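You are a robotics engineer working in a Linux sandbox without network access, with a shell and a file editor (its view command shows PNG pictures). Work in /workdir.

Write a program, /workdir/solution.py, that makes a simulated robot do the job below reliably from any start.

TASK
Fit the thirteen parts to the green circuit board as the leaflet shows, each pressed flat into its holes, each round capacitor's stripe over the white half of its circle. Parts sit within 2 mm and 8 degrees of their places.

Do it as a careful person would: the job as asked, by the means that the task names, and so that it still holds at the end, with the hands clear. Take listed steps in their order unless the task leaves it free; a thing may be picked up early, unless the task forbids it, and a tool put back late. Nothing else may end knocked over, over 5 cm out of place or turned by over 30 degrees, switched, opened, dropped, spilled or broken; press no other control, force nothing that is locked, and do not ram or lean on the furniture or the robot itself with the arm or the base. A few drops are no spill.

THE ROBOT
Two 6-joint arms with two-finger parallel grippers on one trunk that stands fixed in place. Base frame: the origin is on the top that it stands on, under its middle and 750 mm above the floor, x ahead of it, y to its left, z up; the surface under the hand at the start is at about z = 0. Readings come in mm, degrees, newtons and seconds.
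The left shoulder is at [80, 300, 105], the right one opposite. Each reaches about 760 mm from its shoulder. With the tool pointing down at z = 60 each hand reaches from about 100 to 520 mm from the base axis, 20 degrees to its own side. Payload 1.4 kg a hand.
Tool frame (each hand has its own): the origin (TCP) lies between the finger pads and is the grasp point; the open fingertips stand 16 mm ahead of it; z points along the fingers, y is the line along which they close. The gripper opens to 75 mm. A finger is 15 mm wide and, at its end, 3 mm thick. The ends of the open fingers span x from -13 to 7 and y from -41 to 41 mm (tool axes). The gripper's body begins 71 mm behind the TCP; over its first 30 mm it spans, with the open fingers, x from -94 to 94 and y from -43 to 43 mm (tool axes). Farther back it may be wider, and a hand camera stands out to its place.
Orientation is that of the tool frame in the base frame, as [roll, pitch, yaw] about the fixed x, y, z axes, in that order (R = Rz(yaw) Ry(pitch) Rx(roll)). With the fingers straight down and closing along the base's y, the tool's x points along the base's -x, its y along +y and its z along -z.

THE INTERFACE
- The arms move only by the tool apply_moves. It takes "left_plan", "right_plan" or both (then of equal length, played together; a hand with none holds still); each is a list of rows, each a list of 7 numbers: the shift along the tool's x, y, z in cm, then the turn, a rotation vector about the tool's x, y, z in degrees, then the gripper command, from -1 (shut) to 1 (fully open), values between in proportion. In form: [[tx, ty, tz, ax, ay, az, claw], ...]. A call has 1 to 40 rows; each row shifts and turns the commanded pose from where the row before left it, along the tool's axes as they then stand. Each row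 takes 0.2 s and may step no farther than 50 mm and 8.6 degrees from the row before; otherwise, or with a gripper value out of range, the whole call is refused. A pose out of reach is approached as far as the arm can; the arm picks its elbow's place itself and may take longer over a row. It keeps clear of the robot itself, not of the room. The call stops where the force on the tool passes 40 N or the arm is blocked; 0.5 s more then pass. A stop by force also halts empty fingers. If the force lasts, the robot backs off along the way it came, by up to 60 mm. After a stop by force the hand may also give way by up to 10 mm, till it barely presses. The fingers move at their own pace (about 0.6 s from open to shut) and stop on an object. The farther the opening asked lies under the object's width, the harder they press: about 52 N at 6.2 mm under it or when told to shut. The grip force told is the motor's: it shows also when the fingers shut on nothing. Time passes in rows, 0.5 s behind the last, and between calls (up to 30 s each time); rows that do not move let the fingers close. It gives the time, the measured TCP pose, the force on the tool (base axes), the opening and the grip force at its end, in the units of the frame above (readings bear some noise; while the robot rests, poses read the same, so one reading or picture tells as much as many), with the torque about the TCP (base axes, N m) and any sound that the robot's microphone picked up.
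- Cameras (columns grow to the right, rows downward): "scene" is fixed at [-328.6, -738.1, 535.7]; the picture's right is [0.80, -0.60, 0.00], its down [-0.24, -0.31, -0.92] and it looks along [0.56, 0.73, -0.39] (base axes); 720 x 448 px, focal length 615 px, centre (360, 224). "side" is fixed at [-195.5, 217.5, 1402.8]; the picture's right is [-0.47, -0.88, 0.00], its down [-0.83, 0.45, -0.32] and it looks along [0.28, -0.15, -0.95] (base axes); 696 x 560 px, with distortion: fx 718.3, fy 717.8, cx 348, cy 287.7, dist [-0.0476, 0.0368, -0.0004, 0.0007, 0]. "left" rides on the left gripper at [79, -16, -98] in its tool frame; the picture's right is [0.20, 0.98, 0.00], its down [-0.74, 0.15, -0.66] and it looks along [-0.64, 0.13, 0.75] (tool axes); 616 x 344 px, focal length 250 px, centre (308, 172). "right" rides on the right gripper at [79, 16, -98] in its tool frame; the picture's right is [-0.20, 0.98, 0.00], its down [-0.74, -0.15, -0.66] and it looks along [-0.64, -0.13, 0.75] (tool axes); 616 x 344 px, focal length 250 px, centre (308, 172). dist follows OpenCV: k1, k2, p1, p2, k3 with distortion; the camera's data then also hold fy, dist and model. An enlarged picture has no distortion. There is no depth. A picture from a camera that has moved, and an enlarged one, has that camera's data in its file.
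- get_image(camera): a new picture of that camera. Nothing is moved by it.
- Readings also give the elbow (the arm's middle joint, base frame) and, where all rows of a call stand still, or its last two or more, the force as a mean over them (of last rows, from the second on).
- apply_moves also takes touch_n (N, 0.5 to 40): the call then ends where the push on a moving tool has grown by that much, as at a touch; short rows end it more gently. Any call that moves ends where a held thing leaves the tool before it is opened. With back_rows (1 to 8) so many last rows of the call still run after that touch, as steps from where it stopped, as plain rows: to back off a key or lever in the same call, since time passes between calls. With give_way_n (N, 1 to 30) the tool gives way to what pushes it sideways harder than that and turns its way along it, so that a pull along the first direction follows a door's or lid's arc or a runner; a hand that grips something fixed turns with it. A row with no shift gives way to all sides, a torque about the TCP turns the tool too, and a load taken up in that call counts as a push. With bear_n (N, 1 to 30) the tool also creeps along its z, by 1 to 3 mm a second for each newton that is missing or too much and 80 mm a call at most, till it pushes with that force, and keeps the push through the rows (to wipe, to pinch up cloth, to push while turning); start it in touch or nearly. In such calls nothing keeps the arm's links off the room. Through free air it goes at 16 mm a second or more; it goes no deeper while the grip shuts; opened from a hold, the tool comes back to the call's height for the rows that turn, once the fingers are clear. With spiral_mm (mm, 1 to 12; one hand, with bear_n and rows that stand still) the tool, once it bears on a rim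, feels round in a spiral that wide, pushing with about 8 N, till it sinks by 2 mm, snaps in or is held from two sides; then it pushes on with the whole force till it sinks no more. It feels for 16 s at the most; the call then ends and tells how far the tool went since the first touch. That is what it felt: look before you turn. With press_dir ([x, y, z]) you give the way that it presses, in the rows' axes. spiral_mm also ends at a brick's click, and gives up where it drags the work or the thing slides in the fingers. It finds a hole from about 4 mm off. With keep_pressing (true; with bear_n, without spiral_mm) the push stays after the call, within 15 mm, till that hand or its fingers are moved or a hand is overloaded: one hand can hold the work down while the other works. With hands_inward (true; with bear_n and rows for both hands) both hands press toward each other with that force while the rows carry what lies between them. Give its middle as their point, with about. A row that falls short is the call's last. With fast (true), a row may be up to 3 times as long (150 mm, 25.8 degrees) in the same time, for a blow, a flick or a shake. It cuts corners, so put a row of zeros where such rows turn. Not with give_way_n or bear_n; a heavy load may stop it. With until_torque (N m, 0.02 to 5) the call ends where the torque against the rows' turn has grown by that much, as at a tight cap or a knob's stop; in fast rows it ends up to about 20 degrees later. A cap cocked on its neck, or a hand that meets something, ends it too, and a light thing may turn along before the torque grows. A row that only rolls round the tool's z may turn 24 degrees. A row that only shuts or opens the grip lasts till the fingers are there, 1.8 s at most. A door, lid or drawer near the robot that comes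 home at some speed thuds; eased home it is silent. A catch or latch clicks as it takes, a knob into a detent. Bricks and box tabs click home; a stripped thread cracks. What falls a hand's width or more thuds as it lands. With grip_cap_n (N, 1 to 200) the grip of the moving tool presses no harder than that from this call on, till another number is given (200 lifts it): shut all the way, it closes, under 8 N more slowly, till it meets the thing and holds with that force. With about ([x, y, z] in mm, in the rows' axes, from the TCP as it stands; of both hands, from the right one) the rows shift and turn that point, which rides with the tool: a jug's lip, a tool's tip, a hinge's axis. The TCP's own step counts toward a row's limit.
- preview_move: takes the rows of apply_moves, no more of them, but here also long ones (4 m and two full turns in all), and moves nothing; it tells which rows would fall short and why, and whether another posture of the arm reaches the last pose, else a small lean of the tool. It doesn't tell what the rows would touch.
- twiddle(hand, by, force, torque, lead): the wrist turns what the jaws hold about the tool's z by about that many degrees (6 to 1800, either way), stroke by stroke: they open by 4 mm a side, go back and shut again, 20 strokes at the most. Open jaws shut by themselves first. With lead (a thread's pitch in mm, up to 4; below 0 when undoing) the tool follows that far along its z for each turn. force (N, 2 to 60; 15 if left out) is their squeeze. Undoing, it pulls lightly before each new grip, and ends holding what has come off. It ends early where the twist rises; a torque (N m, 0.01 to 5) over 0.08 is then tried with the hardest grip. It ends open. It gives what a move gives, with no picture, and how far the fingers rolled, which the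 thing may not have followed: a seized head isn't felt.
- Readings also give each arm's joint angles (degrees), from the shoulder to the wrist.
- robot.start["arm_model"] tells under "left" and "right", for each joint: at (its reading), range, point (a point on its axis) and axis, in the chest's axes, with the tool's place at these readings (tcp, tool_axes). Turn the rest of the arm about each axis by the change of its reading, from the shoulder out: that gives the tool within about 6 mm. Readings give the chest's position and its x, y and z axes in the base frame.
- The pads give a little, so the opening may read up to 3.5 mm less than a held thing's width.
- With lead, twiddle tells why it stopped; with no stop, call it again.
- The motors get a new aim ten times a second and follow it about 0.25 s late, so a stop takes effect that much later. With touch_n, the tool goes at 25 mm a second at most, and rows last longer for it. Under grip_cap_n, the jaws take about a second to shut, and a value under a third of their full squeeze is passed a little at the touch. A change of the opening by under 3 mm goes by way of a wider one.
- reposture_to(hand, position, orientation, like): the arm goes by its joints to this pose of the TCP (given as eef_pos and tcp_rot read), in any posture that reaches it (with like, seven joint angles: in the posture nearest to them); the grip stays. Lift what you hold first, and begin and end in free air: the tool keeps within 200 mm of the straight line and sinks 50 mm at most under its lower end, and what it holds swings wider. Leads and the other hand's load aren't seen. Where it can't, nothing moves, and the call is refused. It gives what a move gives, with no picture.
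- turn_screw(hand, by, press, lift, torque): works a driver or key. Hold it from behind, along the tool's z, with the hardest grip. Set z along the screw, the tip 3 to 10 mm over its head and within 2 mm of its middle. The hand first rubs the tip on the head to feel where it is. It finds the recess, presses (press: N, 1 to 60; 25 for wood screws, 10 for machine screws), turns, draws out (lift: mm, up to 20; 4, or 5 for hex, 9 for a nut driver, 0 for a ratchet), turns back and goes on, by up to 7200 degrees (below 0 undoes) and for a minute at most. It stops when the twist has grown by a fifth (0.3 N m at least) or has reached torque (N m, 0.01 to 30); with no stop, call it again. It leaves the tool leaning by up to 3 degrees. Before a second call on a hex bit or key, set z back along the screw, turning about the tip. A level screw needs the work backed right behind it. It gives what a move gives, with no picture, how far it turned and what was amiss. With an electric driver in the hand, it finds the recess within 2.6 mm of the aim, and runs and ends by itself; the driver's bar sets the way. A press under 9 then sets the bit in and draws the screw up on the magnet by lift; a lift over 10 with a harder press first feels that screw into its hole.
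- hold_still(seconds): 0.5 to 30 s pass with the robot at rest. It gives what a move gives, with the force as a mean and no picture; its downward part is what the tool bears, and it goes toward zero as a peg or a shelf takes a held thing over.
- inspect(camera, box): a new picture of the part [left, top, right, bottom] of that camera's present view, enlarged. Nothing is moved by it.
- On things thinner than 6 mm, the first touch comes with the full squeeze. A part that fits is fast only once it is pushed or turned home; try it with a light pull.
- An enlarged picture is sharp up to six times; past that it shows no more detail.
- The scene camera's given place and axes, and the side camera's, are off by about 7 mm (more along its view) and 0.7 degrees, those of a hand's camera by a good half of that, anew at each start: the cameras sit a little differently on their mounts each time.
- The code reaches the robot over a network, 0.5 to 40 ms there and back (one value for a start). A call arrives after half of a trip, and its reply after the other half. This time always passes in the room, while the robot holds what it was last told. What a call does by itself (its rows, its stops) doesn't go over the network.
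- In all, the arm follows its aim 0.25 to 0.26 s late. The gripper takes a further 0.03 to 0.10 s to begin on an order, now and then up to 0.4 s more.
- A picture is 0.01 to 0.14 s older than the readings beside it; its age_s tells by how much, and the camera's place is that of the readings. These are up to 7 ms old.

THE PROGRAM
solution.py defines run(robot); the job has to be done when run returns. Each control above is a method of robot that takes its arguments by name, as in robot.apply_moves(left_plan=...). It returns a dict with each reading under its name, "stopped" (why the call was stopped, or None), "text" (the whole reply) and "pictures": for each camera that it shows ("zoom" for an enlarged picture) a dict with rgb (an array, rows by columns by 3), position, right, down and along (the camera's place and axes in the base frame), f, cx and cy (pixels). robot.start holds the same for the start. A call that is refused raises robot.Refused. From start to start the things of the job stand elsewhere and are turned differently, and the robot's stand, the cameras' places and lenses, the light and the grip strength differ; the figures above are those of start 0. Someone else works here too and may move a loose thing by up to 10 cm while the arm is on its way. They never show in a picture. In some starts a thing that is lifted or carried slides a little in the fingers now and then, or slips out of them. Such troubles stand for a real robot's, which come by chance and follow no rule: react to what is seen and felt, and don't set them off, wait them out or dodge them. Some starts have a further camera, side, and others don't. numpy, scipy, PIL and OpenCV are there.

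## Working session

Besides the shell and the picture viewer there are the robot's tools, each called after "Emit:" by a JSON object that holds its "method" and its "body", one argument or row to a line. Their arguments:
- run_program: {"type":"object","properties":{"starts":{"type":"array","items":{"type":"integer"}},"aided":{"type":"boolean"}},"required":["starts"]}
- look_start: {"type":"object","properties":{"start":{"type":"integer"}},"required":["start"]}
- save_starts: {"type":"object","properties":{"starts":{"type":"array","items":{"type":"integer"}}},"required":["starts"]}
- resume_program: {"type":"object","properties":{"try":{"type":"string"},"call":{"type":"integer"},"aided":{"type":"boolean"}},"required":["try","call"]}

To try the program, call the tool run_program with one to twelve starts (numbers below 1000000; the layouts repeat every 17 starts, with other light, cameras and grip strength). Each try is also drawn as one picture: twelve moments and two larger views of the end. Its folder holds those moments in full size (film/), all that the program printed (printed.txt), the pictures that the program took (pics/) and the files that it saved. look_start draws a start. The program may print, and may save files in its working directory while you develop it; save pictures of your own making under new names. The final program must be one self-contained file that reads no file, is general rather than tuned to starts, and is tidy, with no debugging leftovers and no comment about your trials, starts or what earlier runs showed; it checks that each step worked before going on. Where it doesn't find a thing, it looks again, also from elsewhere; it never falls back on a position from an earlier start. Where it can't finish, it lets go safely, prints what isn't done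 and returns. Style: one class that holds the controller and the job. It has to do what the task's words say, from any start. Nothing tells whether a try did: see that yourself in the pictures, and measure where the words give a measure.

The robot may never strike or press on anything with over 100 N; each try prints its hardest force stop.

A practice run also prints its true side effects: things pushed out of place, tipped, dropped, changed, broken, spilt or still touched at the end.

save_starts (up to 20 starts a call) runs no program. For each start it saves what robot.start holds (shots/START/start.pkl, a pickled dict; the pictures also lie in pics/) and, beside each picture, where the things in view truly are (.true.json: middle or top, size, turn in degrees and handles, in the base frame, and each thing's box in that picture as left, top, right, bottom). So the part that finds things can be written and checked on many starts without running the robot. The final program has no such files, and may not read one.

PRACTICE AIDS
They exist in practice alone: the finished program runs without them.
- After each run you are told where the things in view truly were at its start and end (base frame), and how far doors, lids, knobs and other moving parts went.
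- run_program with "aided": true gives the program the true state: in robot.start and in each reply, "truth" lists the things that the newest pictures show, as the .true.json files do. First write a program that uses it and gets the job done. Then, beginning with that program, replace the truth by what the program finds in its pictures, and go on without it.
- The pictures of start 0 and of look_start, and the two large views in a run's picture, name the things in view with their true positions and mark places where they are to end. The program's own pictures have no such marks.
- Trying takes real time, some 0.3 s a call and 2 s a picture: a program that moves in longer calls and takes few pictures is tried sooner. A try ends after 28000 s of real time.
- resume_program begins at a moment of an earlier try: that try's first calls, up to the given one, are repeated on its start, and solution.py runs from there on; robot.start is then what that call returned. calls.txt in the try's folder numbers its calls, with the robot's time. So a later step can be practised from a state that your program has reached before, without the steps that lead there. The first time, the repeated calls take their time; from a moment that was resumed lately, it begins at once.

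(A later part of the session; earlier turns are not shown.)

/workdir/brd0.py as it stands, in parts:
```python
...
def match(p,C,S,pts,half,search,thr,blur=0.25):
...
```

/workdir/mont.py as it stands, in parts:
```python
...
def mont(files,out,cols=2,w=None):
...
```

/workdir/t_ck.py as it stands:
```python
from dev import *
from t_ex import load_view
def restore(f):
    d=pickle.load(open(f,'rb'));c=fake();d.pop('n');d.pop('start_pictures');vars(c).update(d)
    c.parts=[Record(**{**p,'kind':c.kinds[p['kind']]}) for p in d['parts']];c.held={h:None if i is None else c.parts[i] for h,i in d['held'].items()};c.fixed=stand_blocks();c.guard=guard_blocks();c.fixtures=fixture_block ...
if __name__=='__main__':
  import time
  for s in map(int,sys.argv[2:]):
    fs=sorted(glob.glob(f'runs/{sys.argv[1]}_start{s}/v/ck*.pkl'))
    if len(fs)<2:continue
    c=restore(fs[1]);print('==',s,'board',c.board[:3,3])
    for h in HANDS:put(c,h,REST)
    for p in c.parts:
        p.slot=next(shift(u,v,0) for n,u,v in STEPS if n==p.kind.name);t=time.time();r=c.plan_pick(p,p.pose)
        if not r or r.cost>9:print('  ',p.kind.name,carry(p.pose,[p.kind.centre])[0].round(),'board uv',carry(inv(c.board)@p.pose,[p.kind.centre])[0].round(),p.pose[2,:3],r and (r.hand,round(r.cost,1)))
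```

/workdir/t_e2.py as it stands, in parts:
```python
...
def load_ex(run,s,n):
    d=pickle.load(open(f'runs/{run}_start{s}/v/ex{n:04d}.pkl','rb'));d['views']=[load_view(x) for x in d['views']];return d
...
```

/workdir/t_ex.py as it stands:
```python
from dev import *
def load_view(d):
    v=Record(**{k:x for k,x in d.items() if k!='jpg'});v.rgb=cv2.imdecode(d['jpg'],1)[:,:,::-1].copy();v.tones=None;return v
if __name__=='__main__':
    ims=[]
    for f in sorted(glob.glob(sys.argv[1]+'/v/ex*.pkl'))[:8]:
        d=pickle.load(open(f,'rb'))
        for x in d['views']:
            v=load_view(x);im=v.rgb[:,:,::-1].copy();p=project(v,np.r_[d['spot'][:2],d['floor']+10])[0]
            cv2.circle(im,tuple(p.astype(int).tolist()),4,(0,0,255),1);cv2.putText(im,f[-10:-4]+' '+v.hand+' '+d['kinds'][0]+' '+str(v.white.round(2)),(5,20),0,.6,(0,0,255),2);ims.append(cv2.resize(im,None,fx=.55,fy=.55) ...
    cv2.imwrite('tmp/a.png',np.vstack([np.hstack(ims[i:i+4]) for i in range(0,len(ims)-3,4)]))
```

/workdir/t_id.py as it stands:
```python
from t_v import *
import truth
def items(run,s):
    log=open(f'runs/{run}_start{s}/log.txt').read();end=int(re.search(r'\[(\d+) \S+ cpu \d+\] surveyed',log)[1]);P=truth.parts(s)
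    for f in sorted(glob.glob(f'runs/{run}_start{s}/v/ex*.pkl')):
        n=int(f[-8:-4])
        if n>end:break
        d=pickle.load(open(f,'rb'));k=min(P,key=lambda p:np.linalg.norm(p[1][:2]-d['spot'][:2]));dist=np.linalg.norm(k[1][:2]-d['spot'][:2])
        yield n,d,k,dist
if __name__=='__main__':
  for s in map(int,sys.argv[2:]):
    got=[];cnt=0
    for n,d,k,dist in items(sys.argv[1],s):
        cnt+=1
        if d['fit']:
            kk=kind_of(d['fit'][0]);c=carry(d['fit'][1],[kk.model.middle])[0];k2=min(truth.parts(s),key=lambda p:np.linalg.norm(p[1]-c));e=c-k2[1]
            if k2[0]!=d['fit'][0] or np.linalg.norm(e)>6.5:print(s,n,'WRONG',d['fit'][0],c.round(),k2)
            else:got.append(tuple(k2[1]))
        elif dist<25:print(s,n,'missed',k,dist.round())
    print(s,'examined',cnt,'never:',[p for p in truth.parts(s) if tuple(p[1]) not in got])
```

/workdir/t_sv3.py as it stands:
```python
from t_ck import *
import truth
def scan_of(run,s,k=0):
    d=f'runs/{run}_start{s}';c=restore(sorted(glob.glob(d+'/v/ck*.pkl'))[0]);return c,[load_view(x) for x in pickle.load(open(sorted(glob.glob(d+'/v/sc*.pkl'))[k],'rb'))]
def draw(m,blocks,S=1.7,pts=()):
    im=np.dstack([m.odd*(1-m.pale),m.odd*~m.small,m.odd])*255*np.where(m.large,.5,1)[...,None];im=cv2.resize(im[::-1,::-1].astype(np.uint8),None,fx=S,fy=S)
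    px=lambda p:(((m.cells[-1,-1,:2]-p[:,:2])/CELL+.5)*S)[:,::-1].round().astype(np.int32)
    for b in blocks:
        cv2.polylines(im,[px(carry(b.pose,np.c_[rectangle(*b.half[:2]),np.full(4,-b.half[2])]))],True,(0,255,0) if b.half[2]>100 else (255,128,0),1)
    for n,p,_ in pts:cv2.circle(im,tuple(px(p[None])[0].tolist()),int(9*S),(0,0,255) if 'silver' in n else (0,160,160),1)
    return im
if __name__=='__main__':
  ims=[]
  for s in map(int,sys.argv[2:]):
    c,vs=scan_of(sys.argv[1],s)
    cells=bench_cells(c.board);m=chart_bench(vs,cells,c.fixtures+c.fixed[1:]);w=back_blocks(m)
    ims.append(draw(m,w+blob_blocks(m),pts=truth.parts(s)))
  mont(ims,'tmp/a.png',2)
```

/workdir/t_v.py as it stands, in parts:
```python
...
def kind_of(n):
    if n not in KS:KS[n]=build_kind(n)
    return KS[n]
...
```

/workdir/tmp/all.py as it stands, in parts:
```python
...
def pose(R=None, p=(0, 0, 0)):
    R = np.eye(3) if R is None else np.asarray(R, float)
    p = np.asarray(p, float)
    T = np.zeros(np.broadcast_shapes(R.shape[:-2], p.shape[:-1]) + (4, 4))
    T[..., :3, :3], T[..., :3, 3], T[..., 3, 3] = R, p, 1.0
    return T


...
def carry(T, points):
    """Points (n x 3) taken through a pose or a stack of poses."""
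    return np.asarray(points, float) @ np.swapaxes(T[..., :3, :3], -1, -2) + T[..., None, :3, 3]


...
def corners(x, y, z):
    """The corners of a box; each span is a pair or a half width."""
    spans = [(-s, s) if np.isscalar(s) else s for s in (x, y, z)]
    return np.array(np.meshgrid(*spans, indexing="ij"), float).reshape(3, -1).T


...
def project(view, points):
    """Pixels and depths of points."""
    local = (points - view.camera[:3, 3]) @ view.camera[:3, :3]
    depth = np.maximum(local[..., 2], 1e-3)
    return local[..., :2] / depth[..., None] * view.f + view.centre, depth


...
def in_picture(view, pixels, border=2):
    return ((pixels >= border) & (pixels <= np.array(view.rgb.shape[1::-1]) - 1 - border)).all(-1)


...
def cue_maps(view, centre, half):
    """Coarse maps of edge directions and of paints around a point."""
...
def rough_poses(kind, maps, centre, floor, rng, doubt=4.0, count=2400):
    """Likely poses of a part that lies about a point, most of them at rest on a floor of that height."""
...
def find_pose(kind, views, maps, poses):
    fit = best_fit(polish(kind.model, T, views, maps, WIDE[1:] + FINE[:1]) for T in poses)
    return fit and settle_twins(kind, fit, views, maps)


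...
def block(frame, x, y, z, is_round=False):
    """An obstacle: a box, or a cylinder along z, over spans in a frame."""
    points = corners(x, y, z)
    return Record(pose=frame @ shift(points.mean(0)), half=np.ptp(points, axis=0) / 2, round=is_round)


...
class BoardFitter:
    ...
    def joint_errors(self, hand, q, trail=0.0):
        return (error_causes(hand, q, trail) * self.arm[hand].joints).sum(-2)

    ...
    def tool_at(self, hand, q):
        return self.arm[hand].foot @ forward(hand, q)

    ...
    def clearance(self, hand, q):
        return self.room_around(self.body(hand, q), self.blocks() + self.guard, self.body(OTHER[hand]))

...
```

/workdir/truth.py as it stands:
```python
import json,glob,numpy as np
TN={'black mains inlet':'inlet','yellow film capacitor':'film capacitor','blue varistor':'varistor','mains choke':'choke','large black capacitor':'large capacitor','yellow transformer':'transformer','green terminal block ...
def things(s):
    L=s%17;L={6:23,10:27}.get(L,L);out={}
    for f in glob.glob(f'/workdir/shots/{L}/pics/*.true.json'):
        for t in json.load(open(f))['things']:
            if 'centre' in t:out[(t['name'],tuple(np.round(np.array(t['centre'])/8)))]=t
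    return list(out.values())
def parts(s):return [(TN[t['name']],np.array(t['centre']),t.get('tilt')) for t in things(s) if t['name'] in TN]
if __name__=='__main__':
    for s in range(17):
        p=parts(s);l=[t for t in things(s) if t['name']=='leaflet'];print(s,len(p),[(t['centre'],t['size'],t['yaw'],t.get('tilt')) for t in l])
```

```bash
cd /workdir && export OMP_NUM_THREADS=1; python3 t_e2.py 025 39:201 39:345 39:337 35:274; cat src/c_parts.py; cat src/d_fit.py
```

```text
39:201 [('black heat sink', 442, (np.float64(0.33), np.float64(0.9), 201, 657)), ('silver heat sink', 309, (np.float64(0.4), np.float64(0.2), 65, 734)), ('inlet', 231, (np.float64(0.31), np.float64(0.87), 109, 481))]
39:345 [('black heat sink', 297, (np.float64(0.21), np.float64(0.72), 76, 732)), ('transformer', 146, (np.float64(0.12), np.float64(0.6), 8, 568)), ('inlet', 144, (np.float64(0.3), np.float64(0.86), 89, 416))]
39:337 [('silver heat sink', 58, (np.float64(0.3), np.float64(0.1), -23, 666)), ('film capacitor', 52, (np.float64(0.21), np.float64(0.2), -18, 245)), ('transformer', 34, (np.float64(0.16), np.float64(0.07), -125, 738))]
35:274 [('transformer', 355, (np.float64(0.25), np.float64(0.67), 155, 716)), ('film capacitor', 197, (np.float64(0.3), np.float64(0.92), 96, 324)), ('silver heat sink', 65, (np.float64(0.17), np.float64(0.01), -114, 594))]


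# ---------------------------------------------------------------- the parts and the fingers

# For each kind: the size of its body, its pins, the paint that marks it out, and whether it is round.
# A part's origin is the middle of its underside; fitted, its axes are the board's.
KINDS = {"terminal": ((12, 16, 15), ((-2, -3.8), (-2, 3.8)), "green", False),
         "inlet": ((16, 24, 15), ((5, -4.3), (5, 4.3)), "dark", False),
         "varistor": ((8, 18, 20), ((0, -3.8), (0, 3.8)), "blue", False),
         "film capacitor": ((10, 26, 19), ((0, -11), (0, 11)), "yellow", False),
         "coil": ((13.2, 13.2, 22), ((-3, 0), (3, 0)), "copper", True),
         "choke": ((24, 18, 23.5), ((-6.5, -5), (6.5, -5), (-6.5, 5), (6.5, 5)), "copper", False),
         "small capacitor": ((12.6, 12.6, 25), ((-2.5, 0), (2.5, 0)), "green", True),
         "transformer": ((36, 38, 30), ((-8, 15), (8, 15), (-13, -15), (13, -15)), "yellow", False),
         "large capacitor": ((25, 25, 32), ((-5, 0), (5, 0)), "dark", True),
         "silver heat sink": ((36, 14, 32), ((-14, 1), (14, 1), (0, -4.6)), "metal", False),
         "black heat sink": ((36, 14, 32), ((-14, 1), (14, 1), (0, -4.6)), "dark", False)}
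STRIPE = 36.0


def capacitor_model(radius, height, disc, sleeve, stripe, legs):
    """A can with a crimped rim and a bright lid, its stripe toward -x."""
    can = [(radius - 0.55, 2.75), (radius, 3.6), (radius, height - 0.75), (radius - 0.75, height)]
    rim = [(radius - 0.75, 0.0), (radius, 0.75), (radius, 2.0), (radius - 0.55, 2.75)]
    pieces = [piece(lathe(can), sleeve), piece(lathe(rim), sleeve, crease=0.0),
              piece(lathe([(disc, height - 1), (disc, height + 0.15)]), "light", 1.2, 1.2, False)]
    marks = []
    for out in axis_rot(2, [180 - STRIPE, 180 + STRIPE])[:, :, 0]:
        side, lid = out * (radius + 0.1), UP * (height + 0.1)
        marks += [mark(side + 3.8 * UP, side + (height - 0.8) * UP, out), mark(lid + disc * out, lid + (radius - 0.8) * out, UP)]
    model = build_model(pieces + legs, marks)
    x, y, z = model.spots[:, :3].T
    out = np.hypot(x, y)
    model.spots[(x < -out * np.cos(np.radians(STRIPE))) & (out > disc) & (z > 0.2), 7] = PAINTS.index(stripe)
    return model


def part_model(name):
    """What a kind of part looks like."""
    legs, paint = pins(*KINDS[name][1]), KINDS[name][2]
    if name == "small capacitor":
        return capacitor_model(6.4, 25.2, 4.0, paint, "cream", legs)
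    if name == "large capacitor":
        return capacitor_model(12.5, 32.1, 7.8, paint, "light", legs)
    if name == "film capacitor":
        pieces = [piece(bevelled(5.02, 13.05, (0, 19.35), 0.8), paint)]
    elif name == "varistor":
        pieces = [piece(bevelled(4.02, 9.04, (0, 20.35), 0.8), paint)]
    elif name == "terminal":
        pieces = [piece(bevelled(6.04, 8.05, (0, 15.3), 0.8), paint)]
        for y in (-3.83, 3.83):
            pieces += [piece(lathe([(2.5, 14.5), (2.5, 15.6)], (-2, y, 0), sides=12), "metal", 1.2, 1.2, False),
                       piece(corners((5, 6.15), (y - 2.2, y + 2.2), (2.5, 8.1)), "dark", 1.2, 1.2, False)]
    elif name == "inlet":
        pieces = [piece(bevelled((-1, 8.03), 12.05, (0, 15.2), 0.5), paint),
                  piece(bevelled((-8.03, -1), 12.05, (0, 15.2), 0.25), paint),
                  piece(corners((-8.1, -7), 10.1, (3.0, 13.0)), paint, 0.7, 0.7, False)]
        pieces += [piece(corners((3, 8.25), (y - 1.45, y + 1.45), (0, 15.4)), "metal", 1.2, 0.3, False) for y in (-4.3, 4.3)]
    elif name == "choke":
        pieces = [piece(bevelled(12.03, 9.03, (0, 3.2), 0.3), "dark"), piece(bevelled(12.1, 2.5, (20.5, 23.55), 0.3), "dark")]
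        pieces += [piece(corners((x - 0.5, x + 0.5), 9, (3.2, 20.4)), "dark", 0.7, 0.2) for x in (-8.8, 0, 8.8)]
        pieces += [piece(lathe([(8.1, x - 3.9), (8.1, x + 3.9)], (0, 0, 11.8), 0, 24), paint) for x in (-4.4, 4.4)]
        pieces += [piece(corners((x - 1.2, x + 1.2), 2.5, (3.2, 20.5)), "dark", 0.7, 0.3) for x in (-10.7, 10.7)]
    elif name == "transformer":
        pieces = [piece(bevelled(17, 19, (0, 4.8), 0.4), "dark"), piece(bevelled(18, 13, (4.8, 30.1), 1.2), paint),
                  piece(np.r_[corners(11.1, 12.4, (7, 26.8)), corners(6.5, 17.6, (10, 24))], paint, 0.4, 0.0),
                  piece(lathe([(2.8, 29), (2.8, 30.3)], (-12, -9.25, 0), sides=16), "red", 3.0, 3.0, False)]
    elif name == "coil":
        pieces = [piece(lathe([(6.15, 0), (6.55, 0.4), (6.55, 2.7)]), "dark"),
                  piece(lathe([(6.5, 2.7), (6.5, 18.7)]), paint, crease=0.1),
                  piece(lathe([(4.1, 18.7), (4.1, 21.35), (3.6, 21.85)], sides=24), "dark")]
    else:
        pieces = [piece(bevelled(18, (-2.2, 0.6), (0, 32.15), 0.2), paint), piece(bevelled(7.8, (-6.9, -2.2), (4, 24.2), 0.3), "dark"),
                  piece(lathe([(2.6, -7.9), (2.6, -6.9)], (0, 0, 19.4), 1, 16), "metal", hides=False)]
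        pieces += [piece(corners((x - 0.6, x + 0.6), (0.6, 6.85), (0, 32.15)), paint, 0.5, 0.15) for x in np.linspace(-17.4, 17.4, 7)]
        pieces += [piece(corners((x - 0.5, x + 0.5), (-4.9, -4.3), (0, 4)), "metal", 0.4, 0.0, False) for x in (-5.4, 0, 5.4)]
    return build_model(pieces + legs)


def resting_poses(cloud, weight_at):
    """The poses in which a convex body stays put on a level floor."""
    hull = ConvexHull(cloud)
    poses = []
    for plane in np.unique(hull.equations.round(4), axis=0):
        face = cloud[np.abs(cloud @ plane[:3] + plane[3]) < 0.02]
        axis = np.cross(plane[:3], -UP)
        tilt = np.degrees(np.arccos(np.clip(-plane[2], -1, 1)))
        T = pose(rot(tilt * (unit(axis) if np.linalg.norm(axis) > 1e-6 else np.array([1.0, 0, 0]))), [0, 0, -plane[3]])
        outline = cv2.convexHull(carry(T, face)[:, :2].astype(np.float32))
        if cv2.pointPolygonTest(outline, tuple(carry(T, [weight_at])[0, :2]), True) > 0.3:
            poses.append(T)
    return np.array(poses)


def build_kind(name):
    size, places, paint, is_round = KINDS[name]
    size = np.array(size, float)
    centre = np.array([0, 0, size[2] / 2])
    flips = [(0, 0, 0), (180, 0, 0)] + ([] if is_round else [(0, 180, 0), (0, 0, 180)])
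    twins = twist([(0, 0, 0) + f for f in flips])
    if is_round:
        twins = (twins[:, None] @ pose(axis_rot(2, np.arange(0, 360, 10.0)))).reshape(-1, 4, 4)
        body = lathe([(size[0] / 2, 0), (size[0] / 2, size[2])], sides=12)
    else:
        body = corners(size[0] / 2, size[1] / 2, (0, size[2]))
        for axis in range(3):
            if abs(size[axis - 1] - size[axis - 2]) < 2.5:
                twins = np.concatenate([twins, twins @ turn(90 * np.eye(3)[axis])])
    tips = np.array([(x, y, -PIN_LENGTH) for x, y in places])
    rests = resting_poses(np.r_[body, tips], centre)
    if name == "large capacitor":
        rests = np.concatenate([rests, [shift(0, 0, PIN_LENGTH)] * 4])
    low, high = np.r_[-size[:2] / 2, -PIN_LENGTH], size * (0.5, 0.5, 1)
    cells = np.ceil((high - low) / 14).astype(int)
    middles = low + (np.indices(cells).reshape(3, -1).T + 0.5) * (high - low) / cells
    balls = np.c_[middles, np.full(len(middles), 0.42 * np.linalg.norm((high - low) / cells))]
    either_way = name in ("film capacitor", "varistor", "coil", "choke")
    return Record(name=name, size=size, centre=centre, paint=paint, round=is_round, striped=is_round and not either_way,
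                  body=body, tips=tips, balls=balls, model=part_model(name), twins=shift(centre) @ twins @ shift(-centre),
                  rests=np.concatenate([rests, [np.eye(4)]]), symmetries=pose(axis_rot(2, [0.0, 180.0][:1 + either_way])))


# Cuts through a finger from its tip back: z, least and most x, and y of its inner and outer face beyond half the opening.
FINGER = np.array([(16.0, -4.6, 7.0, 0.0, 1.8), (0.2, -19.0, 7.3, 0.05, 4.4), (-13.0, -29.4, 7.4, 0.7, 6.6),
                   (-31.0, -47.8, 7.6, 1.8, 14.0), (-44.0, -69.0, 7.8, 2.6, 20.0), (-53.0, -94.0, 8.0, 3.2, 24.0),
                   (-70.0, -94.0, 8.0, 4.0, 24.0)])
OPEN = 75.0


def finger_points(width, side, cuts):
    return np.array([(x, side * (width / 2 + y), z) for z, *spans in FINGER[cuts] for x in spans[:2] for y in spans[2:]])


@lru_cache(maxsize=None)
def finger_screen(width):
    """The fingers and the gripper's body as convex bodies in the tool frame."""
    bodies = [finger_points(width, side, cuts) for side in (-1, 1) for cuts in ([0, 1, 2], [2, 3], [3, 4, 5, 6])]
    return bundle([faces_of(b) for b in bodies + [corners((-94, 7), 43, (-95, -62))]])


# ---------------------------------------------------------------- fitting a model to pictures

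def project(view, points):
    """Pixels and depths of points."""
    local = (points - view.camera[:3, 3]) @ view.camera[:3, :3]
    depth = np.maximum(local[..., 2], 1e-3)
    return local[..., :2] / depth[..., None] * view.f + view.centre, depth


def sample(image, pixels):
    pixels = pixels.astype(np.float32)
    return cv2.remap(image, pixels[..., 0], pixels[..., 1], cv2.INTER_LINEAR, borderMode=cv2.BORDER_REPLICATE)


def in_picture(view, pixels, border=2):
    return ((pixels >= border) & (pixels <= np.array(view.rgb.shape[1::-1]) - 1 - border)).all(-1)


def tones(view):
    """The picture as brightness and two colour differences, evened out for its exposure."""
    if view.tones is None:
        root = np.sqrt(view.rgb.astype(np.float32) + 8)
        mix = np.array([[0.3, 0.5, 0.2], [1.0, -1.0, 0.0], [0.5, 0.5, -1.0]], np.float32)
        view.tones = cv2.GaussianBlur(cv2.transform(root / np.median(root[::8, ::8]), mix), (0, 0), 0.9)
    return view.tones


def seen_edges(model, eye):
    """Points, directions and weights of the edges that show from an eye, in the model's frame."""
    e = model.edges
    ray = eye - e[:, :3]
    one, two = (ray * e[:, 6:9]).sum(1) > 0, (ray * e[:, 9:12]).sum(1) > 0
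    weight = np.where(one != two, e[:, 12], e[:, 13] * one)
    k = np.flatnonzero(weight)
    k = k[~hidden(model.body, e[k, :3], eye, -0.05)]
    return e[k, :3], e[k, 3:6], weight[k] * np.linalg.norm(np.cross(e[k, 3:6], unit(ray[k])), axis=1)


def seen_spots(model, eye):
    """Points, seen areas and paints of the face spots that show from an eye."""
    s = model.spots
    facing = (unit(eye - s[:, :3]) * s[:, 3:6]).sum(1)
    k = np.flatnonzero(facing > 0.15)
    k = k[~hidden(model.body, s[k, :3], eye, -0.05)]
    return s[k, :3], s[k, 6] * facing[k], s[k, 7].astype(int)


def unscreened(view, points):
    clear = np.ones(len(points), bool)
    for frame, pack in view.screens:
        back = inv(frame)
        clear &= ~hidden(pack, carry(back, points), carry(back, [view.camera[:3, 3]])[0], 0.6)
    return clear


def trace_edges(model, T, view, slide, reach, thin=1):
    """Look across each of the model's edges, up to reach mm to each side, for steps or white lines in the picture."""
    points, along, weight = (a[::thin] for a in seen_edges(model, carry(inv(T), [view.camera[:3, 3]])[0]))
    points, along = carry(T, points) + view.camera[:3, :2] @ slide, along @ T[:3, :3].T
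    pixels, depth = project(view, points)
    keep = in_picture(view, pixels, 4) & unscreened(view, points)
    if keep.sum() < 6:
        return None
    points, along, weight, pixels, depth = (a[keep] for a in (points, along, weight * thin, pixels, depth))
    across = unit(np.cross(along, points - view.camera[:3, 3]))
    scale = (view.f / depth)[:, None]
    normal = unit(across @ view.camera[:3, :2])
    gain = np.linalg.norm(across @ view.camera[:3, :2], axis=1)
    step = max(reach / 16, 0.7 / scale.mean())
    offsets = step * np.arange(-np.ceil(reach / step) - 2, np.ceil(reach / step) + 3)
    line = pixels[:, None] + (normal * scale)[:, None] * offsets[:, None]
    side = (normal[:, ::-1] * [1, -1] * scale * 0.35)[:, None]
    rows = [sample(tones(view), line + k * side) for k in (-1, 0, 1)]
    mean = (rows[0] + rows[1] + rows[2]) / 3
    if model.line_width:
        lag = max(1, round(max(model.line_width, 2 / scale.mean()) / step))
        light = np.pad(mean[..., 0] + mean[..., 1], ((0, 0), (lag - 1, lag - 1)), "edge")
        one, two = light[:, lag:-lag] - light[:, :-2 * lag], light[:, lag:-lag] - light[:, 2 * lag:]
        slope = np.maximum(np.minimum(one + two, 5 * np.minimum(one, two)), 0) / 6
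    else:
        rise = ((mean[:, 2:] - mean[:, :-2]) ** 2).sum(-1)
        stray = ((rows[2] - rows[0])[:, 1:-1] ** 2).sum(-1) * (step / 0.35) ** 2
        slope = np.sqrt(np.maximum(rise - stray, 0)) / min(1.0, 2 * step * scale.mean() / 3)
    before, peak, after = slope[:, :-2], slope[:, 1:-1], slope[:, 2:]
    strength = np.where((peak > before) & (peak >= after), peak ** 2 / (peak ** 2 + EDGE_STEP ** 2), 0)
    best = np.argsort(-strength, axis=1)[:, :6]
    before, peak, after, strength = (np.take_along_axis(a, best, 1) for a in (before, peak, after, strength))
    offset = offsets[2:-2][best] + step * np.clip((before - after) / (2 * (before + after - 2 * peak) - 1e-9), -0.5, 0.5)
    return Record(points=points, across=across / gain[:, None], weight=weight, offset=offset, strength=strength, pixels=pixels)


EDGE_STEP = 0.035
FINE = ((0.9, 0.3, 0.15), (0.7, 0.15, 0.11))
WIDE = ((3.2, 1.6, 0.9), (2.2, 0.9, 0.5), (1.4, 0.5, 0.3))


def doubts(R, shifts, turns):
    """The covariance of a pose that may shift along and turn about the axes R by these spreads."""
    R = np.kron(np.eye(2), R[:3, :3])
    return R @ np.diag(np.r_[shifts, turns] ** 2.0) @ R.T


def belief(T, covariance):
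    return T, np.linalg.inv(covariance)


def refine(model, T, views, stages, prior=None, slides=None):
    """Pull a model's pose onto the edges in the views.

    Each stage is (reach, first spread, last spread) in mm. The prior is a pose with an information matrix for
    shifts of the model's middle and turns about it. Each view may slide sideways by its own doubt, and the model
    may swell by some percent, as its seen size tells little about its distance.
    """
    slides = np.zeros((len(views), 2)) if slides is None else slides.copy()
    x = np.zeros(7 + slides.size)
    hold = np.repeat([1 / v.doubt ** 2 for v in views], 2)
    for reach, first, last in stages:
        centre = carry(T, [model.middle])[0]
        rows, traces = [], []
        for k, view in enumerate(views):
            trace = trace_edges(model, T, view, slides[k], reach, 2 if reach > 1.5 else 1)
            if trace:
                J = np.zeros((len(trace.points), len(x)))
                J[:, :3], J[:, 3:6] = trace.across, np.radians(np.cross(trace.points - centre, trace.across))
                J[:, 6 + 2 * k:8 + 2 * k] = trace.across @ view.camera[:3, :2]
                J[:, -1] = (trace.across * (trace.points - centre)).sum(1) / 100
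                rows.append(J)
                traces.append(trace)
        if not traces:
            return None
        J = np.concatenate(rows)
        weight, offset, strength = (np.concatenate([getattr(t, n) for t in traces]) for n in ("weight", "offset", "strength"))
        base, pull = np.diag(np.r_[[1e-3] * 3, [3e-4] * 3, hold, model.swell ** -2]), np.r_[np.zeros(6), -hold * slides.ravel(), 0]
        if prior:
            wanted = np.r_[carry(prior[0], [model.middle])[0] - centre, rotvec(prior[0] @ inv(T))]
            base[:6, :6] += prior[1]
            pull[:6] = prior[1] @ wanted
        x[:-1] = 0
        for spread in np.geomspace(first, last, 4):
            match = strength * np.exp(-0.5 * ((offset - (J @ x)[:, None]) / spread) ** 2)
            match *= (weight / (match.sum(1) + 0.3) / (4 * spread ** 2))[:, None]
            information = base + (J.T * match.sum(1)) @ J
            x = np.linalg.solve(information, pull + J.T @ (match * offset).sum(1))
        T = shift(centre + x[:3]) @ turn(x[3:6]) @ shift(-centre) @ T
        slides += x[6:-1].reshape(-1, 2)
    support = (strength * np.exp(-0.5 * ((offset - (J @ x)[:, None]) / max(last, 0.16)) ** 2)).max(1)
    return Record(pose=T, slides=slides, swell=x[-1], support=support @ weight / weight.sum(), length=weight.sum(),
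                  evidence=(support - 0.36) @ weight, spread=np.linalg.inv(information)[:6, :6])
```

View /workdir/tmp/a.png

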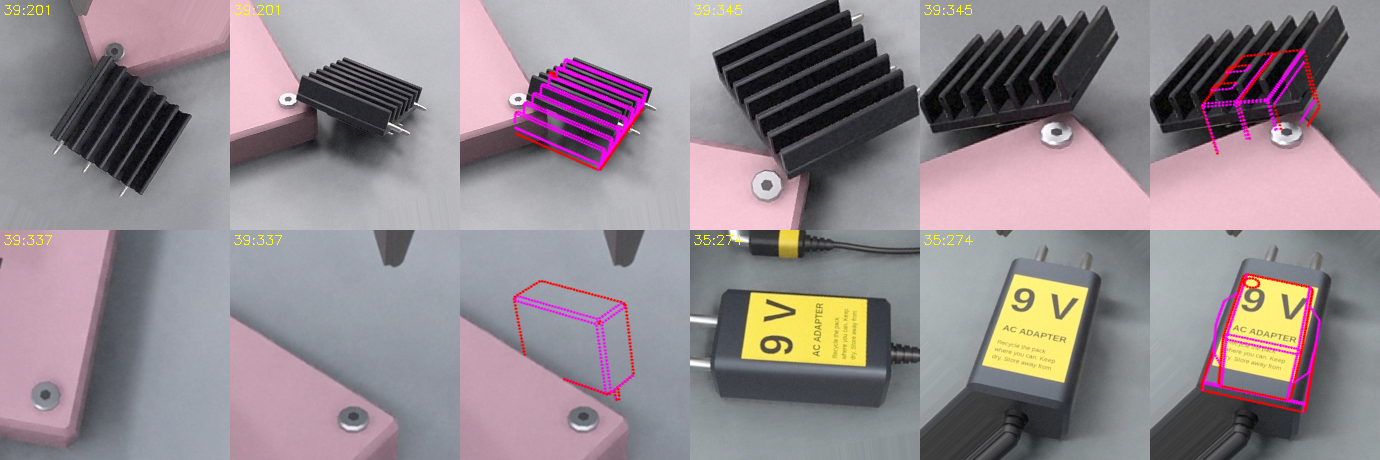

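```bash
cd /workdir && cat > t_q.py <<'E'
import re,glob,numpy as np,truth,collections,sys
R=collections.defaultdict(list)
for f in sorted(sum((glob.glob(f'runs/{r}_start*/log.txt') for r in sys.argv[1:]),[])):
    s=int(f.split('start')[1].split('/')[0]);P=truth.parts(s)
    for l in open(f):
        if 'surveyed' in l:break
        m=re.match(r'\[(\d+) .*examine \[.*?\] ([a-z ]+) \[(.*?)\] up .* sup ([\d.]+) col ([-\d.]+) score (-?\d+)',l)
        if m:
            p=np.array(m[3].split(),float);ok=any(n==m[2] and np.linalg.norm((c-p)[:2])<22 for n,c,_ in P)
            R[m[2]].append((ok,float(m[4]),float(m[5]),float(m[6]),f'{f[5:8]}/{s}:{m[1]}'))
for k,v in R.items():
    a=np.array([x[1:4] for x in v if x[0]]);print(k,len(a),'sup',np.percentile(a[:,0],[0,10,50]).round(2),'col',np.percentile(a[:,1],[0,10,50]).round(2),'score',np.percentile(a[:,2],[0,10,50]).round(),'FALSE',[x[1:] for x in v if not x[0]])
E
python3 t_q.py 021 022 025
cat > t_e3.py <<'E'
from t_e2 import *
d=load_ex('025',39,201);k=kind_of('black heat sink');floor=d['floor'];centre=np.r_[d['spot'][:2],floor+10];views=d['views'];half=45
maps=[cue_maps(v,centre,half) for v in views]
for seed in range(8):
    rng=np.random.default_rng(seed);t=time.time();p,sc=rough_poses(k,maps,centre,floor,rng,6.,4000);t1=time.time();f=find_pose(k,views,maps,p);print(seed,sc.round(),'%.2f %.2f %.0f'%(f.support,f.colour,f.score),f.pose[2,:3],f.slides.ravel(),'%.2f %.2f'%(t1-t,time.time()-t1))
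E
OMP_NUM_THREADS=1 python3 t_e3.py
```

```text
transformer 14 sup [0.5  0.56 0.62] col [0.58 0.73 0.8 ] score [348. 393. 438.] FALSE []
black heat sink 12 sup [0.51 0.51 0.58] col [0.82 0.88 0.92] score [336. 339. 421.] FALSE []
terminal 13 sup [0.55 0.56 0.64] col [0.63 0.73 0.89] score [106. 119. 141.] FALSE []
coil 14 sup [0.54 0.59 0.63] col [0.73 0.77 0.83] score [102. 112. 126.] FALSE []
small capacitor 41 sup [0.55 0.6  0.68] col [0.41 0.45 0.6 ] score [ 97. 120. 151.] FALSE []
film capacitor 14 sup [0.62 0.65 0.69] col [0.65 0.86 0.97] score [207. 208. 228.] FALSE [(0.39, 0.94, 123.0, '025/35:274'), (0.37, 0.97, 95.0, '025/36:215'), (0.52, 0.2, 32.0, '025/39:337')]
inlet 13 sup [0.57 0.6  0.64] col [0.23 0.31 0.55] score [172. 175. 211.] FALSE [(0.48, 0.39, 18.0, '025/37:279')]
varistor 14 sup [0.64 0.66 0.72] col [0.43 0.56 0.88] score [131. 148. 182.] FALSE []
choke 14 sup [0.54 0.54 0.6 ] col [0.62 0.66 0.8 ] score [196. 215. 227.] FALSE []
silver heat sink 13 sup [0.5  0.51 0.58] col [0.11 0.17 0.21] score [159. 183. 234.] FALSE []
large capacitor 12 sup [0.55 0.66 0.71] col [0.2  0.21 0.29] score [127. 204. 238.] FALSE []
0 [455. 432. 428. 422. 415. 412.] 0.42 0.78 217 [-0.48  0.87 -0.08] [-0.14 -0.48  0.91 -0.76] 0.36 0.37
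1 [468. 456. 438. 432. 432. 424.] 0.44 0.79 246 [0.46 0.88 0.08] [-0.25 -0.47  0.44  0.31] 0.03 0.37
2 [432. 430. 428. 421. 420. 413.] 0.35 0.76 197 [-0.42  0.9   0.07] [ 0.01 -0.3   0.4  -0.24] 0.03 0.38
3 [470. 442. 436. 434. 434. 429.] 0.55 0.87 344 [0.42 0.9  0.1 ] [ 0.16  0.29 -0.79  0.87] 0.03 0.37
4 [506. 443. 439. 416. 409. 404.] 0.56 0.90 364 [0.44 0.89 0.09] [ 0.14  0.27 -0.64  0.61] 0.03 0.37
5 [471. 451. 444. 430. 426. 414.] 0.44 0.79 245 [0.46 0.88 0.08] [-0.25 -0.46  0.44  0.31] 0.03 0.37
6 [471. 455. 438. 426. 421. 417.] 0.50 0.89 313 [0.46 0.88 0.1 ] [ 0.25  0.18 -0.28 -0.05] 0.03 0.36
7 [443. 442. 433. 430. 424. 422.] 0.60 0.88 388 [0.44 0.9  0.08] [ 0.25  0.27 -0.5   0.23] 0.03 0.37
```

```bash
cd /workdir && export OMP_NUM_THREADS=1; cat > t_x1.py <<'E'
from t_ck import *
import truth
for t in truth.things(39):
    if t['name'] not in truth.TN:print(t['name'],t['centre'],t.get('size'),t.get('yaw'),t.get('tilt'))
c=restore('runs/025_start39/v/ck0412.pkl')
for b in c.walls:print(b.pose[:3,3].round(),b.half.round(),b.pose[2,2].round(2))
for q in ([3.5,-14.63,143.12,17.15,120.64,102.92],[20.59,16.27,105.86,62.41,119.04,-77.16],[8.2,3.5,113.4,51.9,99.3,-88],[-23.52,14.47,97.22,63.76,81.,86.83],[-38.64,24.53,94.91,78.03,44.5,105.73]):
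    q=np.array(q);q=q+c.joint_errors('right',q);T=c.tool_at('right',q);print(T[:3,3].round(),T[:3,2],'tips',carry(T,[[0,40,16],[0,-40,16]]).round().tolist(),'cam',(T@c.arm['right'].mount)[:3,3].round(),c.clearance('right',q))
E
python3 t_x1.py; ls runs/025_start39/pics | grep -n "37[0-9]\|38[0-9]\|36[0-9]"; ls shots/5/pics
```

```text
yellow-label wall adapter [346.0, -304.0, 13.0] [36.0, 26.0, 93.0] -94.0 90
yellow-ring barrel plug [352.0, -363.0, 6.0] [11.0, 11.0, 45.0] -94.0 90
leaflet [506.0, 190.0, 133.0] [420.0, 193.0, 265.0] -90.0 0
[ 615. -882.   42.] [150. 544.  42.] 1.0
[ 696. -336.   42.] [150.   6.  42.] 1.0
[ 615. -330.   42.] [150.   3.  42.] 1.0
[ 654. -318.   96.] [150.  12. 150.] 0.95
[ 735. -300.   96.] [150.   9. 150.] 0.95
[ 696. -168.   42.] [150. 126.  42.] 1.0
[561. -39.  42.] [150.   6.  42.] 1.0
[600. 173.  96.] [150. 208. 150.] 0.95
[609. 389.  96.] [150.  10. 150.] 0.95
[735. 399.  96.] [150.   3. 150.] 0.95
[696. 420.  42.] [150.  21.  42.] 1.0
[561. 591.  42.] [150. 153.  42.] 1.0
[ 570. 1256.   42.] [150. 515.  42.] 1.0
[ 382. -336.   65.] [ 0.5  -0.53 -0.69] tips [[420.0, -351.0, 80.0], [361.0, -339.0, 28.0]] cam [ 381. -217.  118.] -5.480133
[ 389. -308.   90.] [ 0.13 -0.53 -0.84] tips [[352.0, -323.0, 75.0], [431.0, -311.0, 79.0]] cam [ 370. -327.  218.] 32.90361
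[ 387. -332.   89.] [ 0.21 -0.19 -0.96] tips [[351.0, -338.0, 66.0], [429.0, -331.0, 82.0]] cam [ 355. -395.  199.] 27.70202
[ 403. -384.   91.] [ 0.11  0.07 -0.99] tips [[442.0, -397.0, 79.0], [368.0, -368.0, 73.0]] cam [ 435. -319.  200.] 15.163716
[ 407. -395.  112.] [ 0.24  0.67 -0.7 ] tips [[432.0, -412.0, 82.0], [389.0, -357.0, 120.0]] cam [ 457. -451.  219.] 26.67225
209:363_zoom.json
210:363_zoom.png
211:366_zoom.json
212:366_zoom.png
213:369_zoom.json
214:369_zoom.png
215:372_zoom.json
216:372_zoom.png
217:375_zoom.json
218:375_zoom.png
219:381_zoom.json
220:381_zoom.png
221:384_zoom.json
222:384_zoom.png
223:387_zoom.json
224:387_zoom.png
000_left.json
000_left.png
000_left.true.json
000_right.json
000_right.png
000_right.true.json
000_scene.json
000_scene.png
000_scene.true.json
000_side.json
000_side.png
000_side.true.json
```

View /workdir/runs/025_start39/pics/000_scene.png

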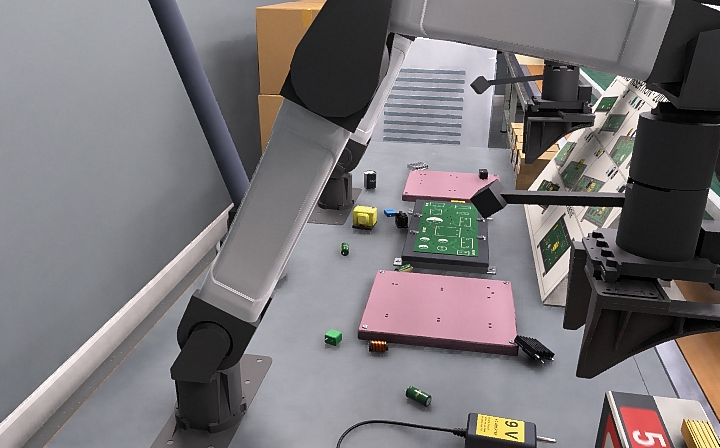

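```bash
cd /workdir && export OMP_NUM_THREADS=1; cat > t_x2.py <<'E'
from t_sv3 import *
c,vs=scan_of('025',39);ims=[]
b=block(np.eye(4),(410,560),(-520,-325),(0,100))
for v in vs:
    px,d=project(v,np.array([[430,-360,50.]]))
    if in_picture(v,px,10).all() and d[0]>0:
        im=cv2.resize(v.rgb[:,:,::-1].copy(),None,fx=1.1,fy=1.1);P=project(v,carry(b.pose,corners(*b.half)))[0]*1.1
        for i in range(8):
            for j in (1,2,4):
                if i&j==0:cv2.line(im,tuple(P[i].round().astype(int).tolist()),tuple(P[i|j].round().astype(int).tolist()),(0,255,0),1)
        ims.append(im)
mont(ims[:6],'tmp/a.png',2)
E
python3 t_x2.py
```

```text
(no output)
```

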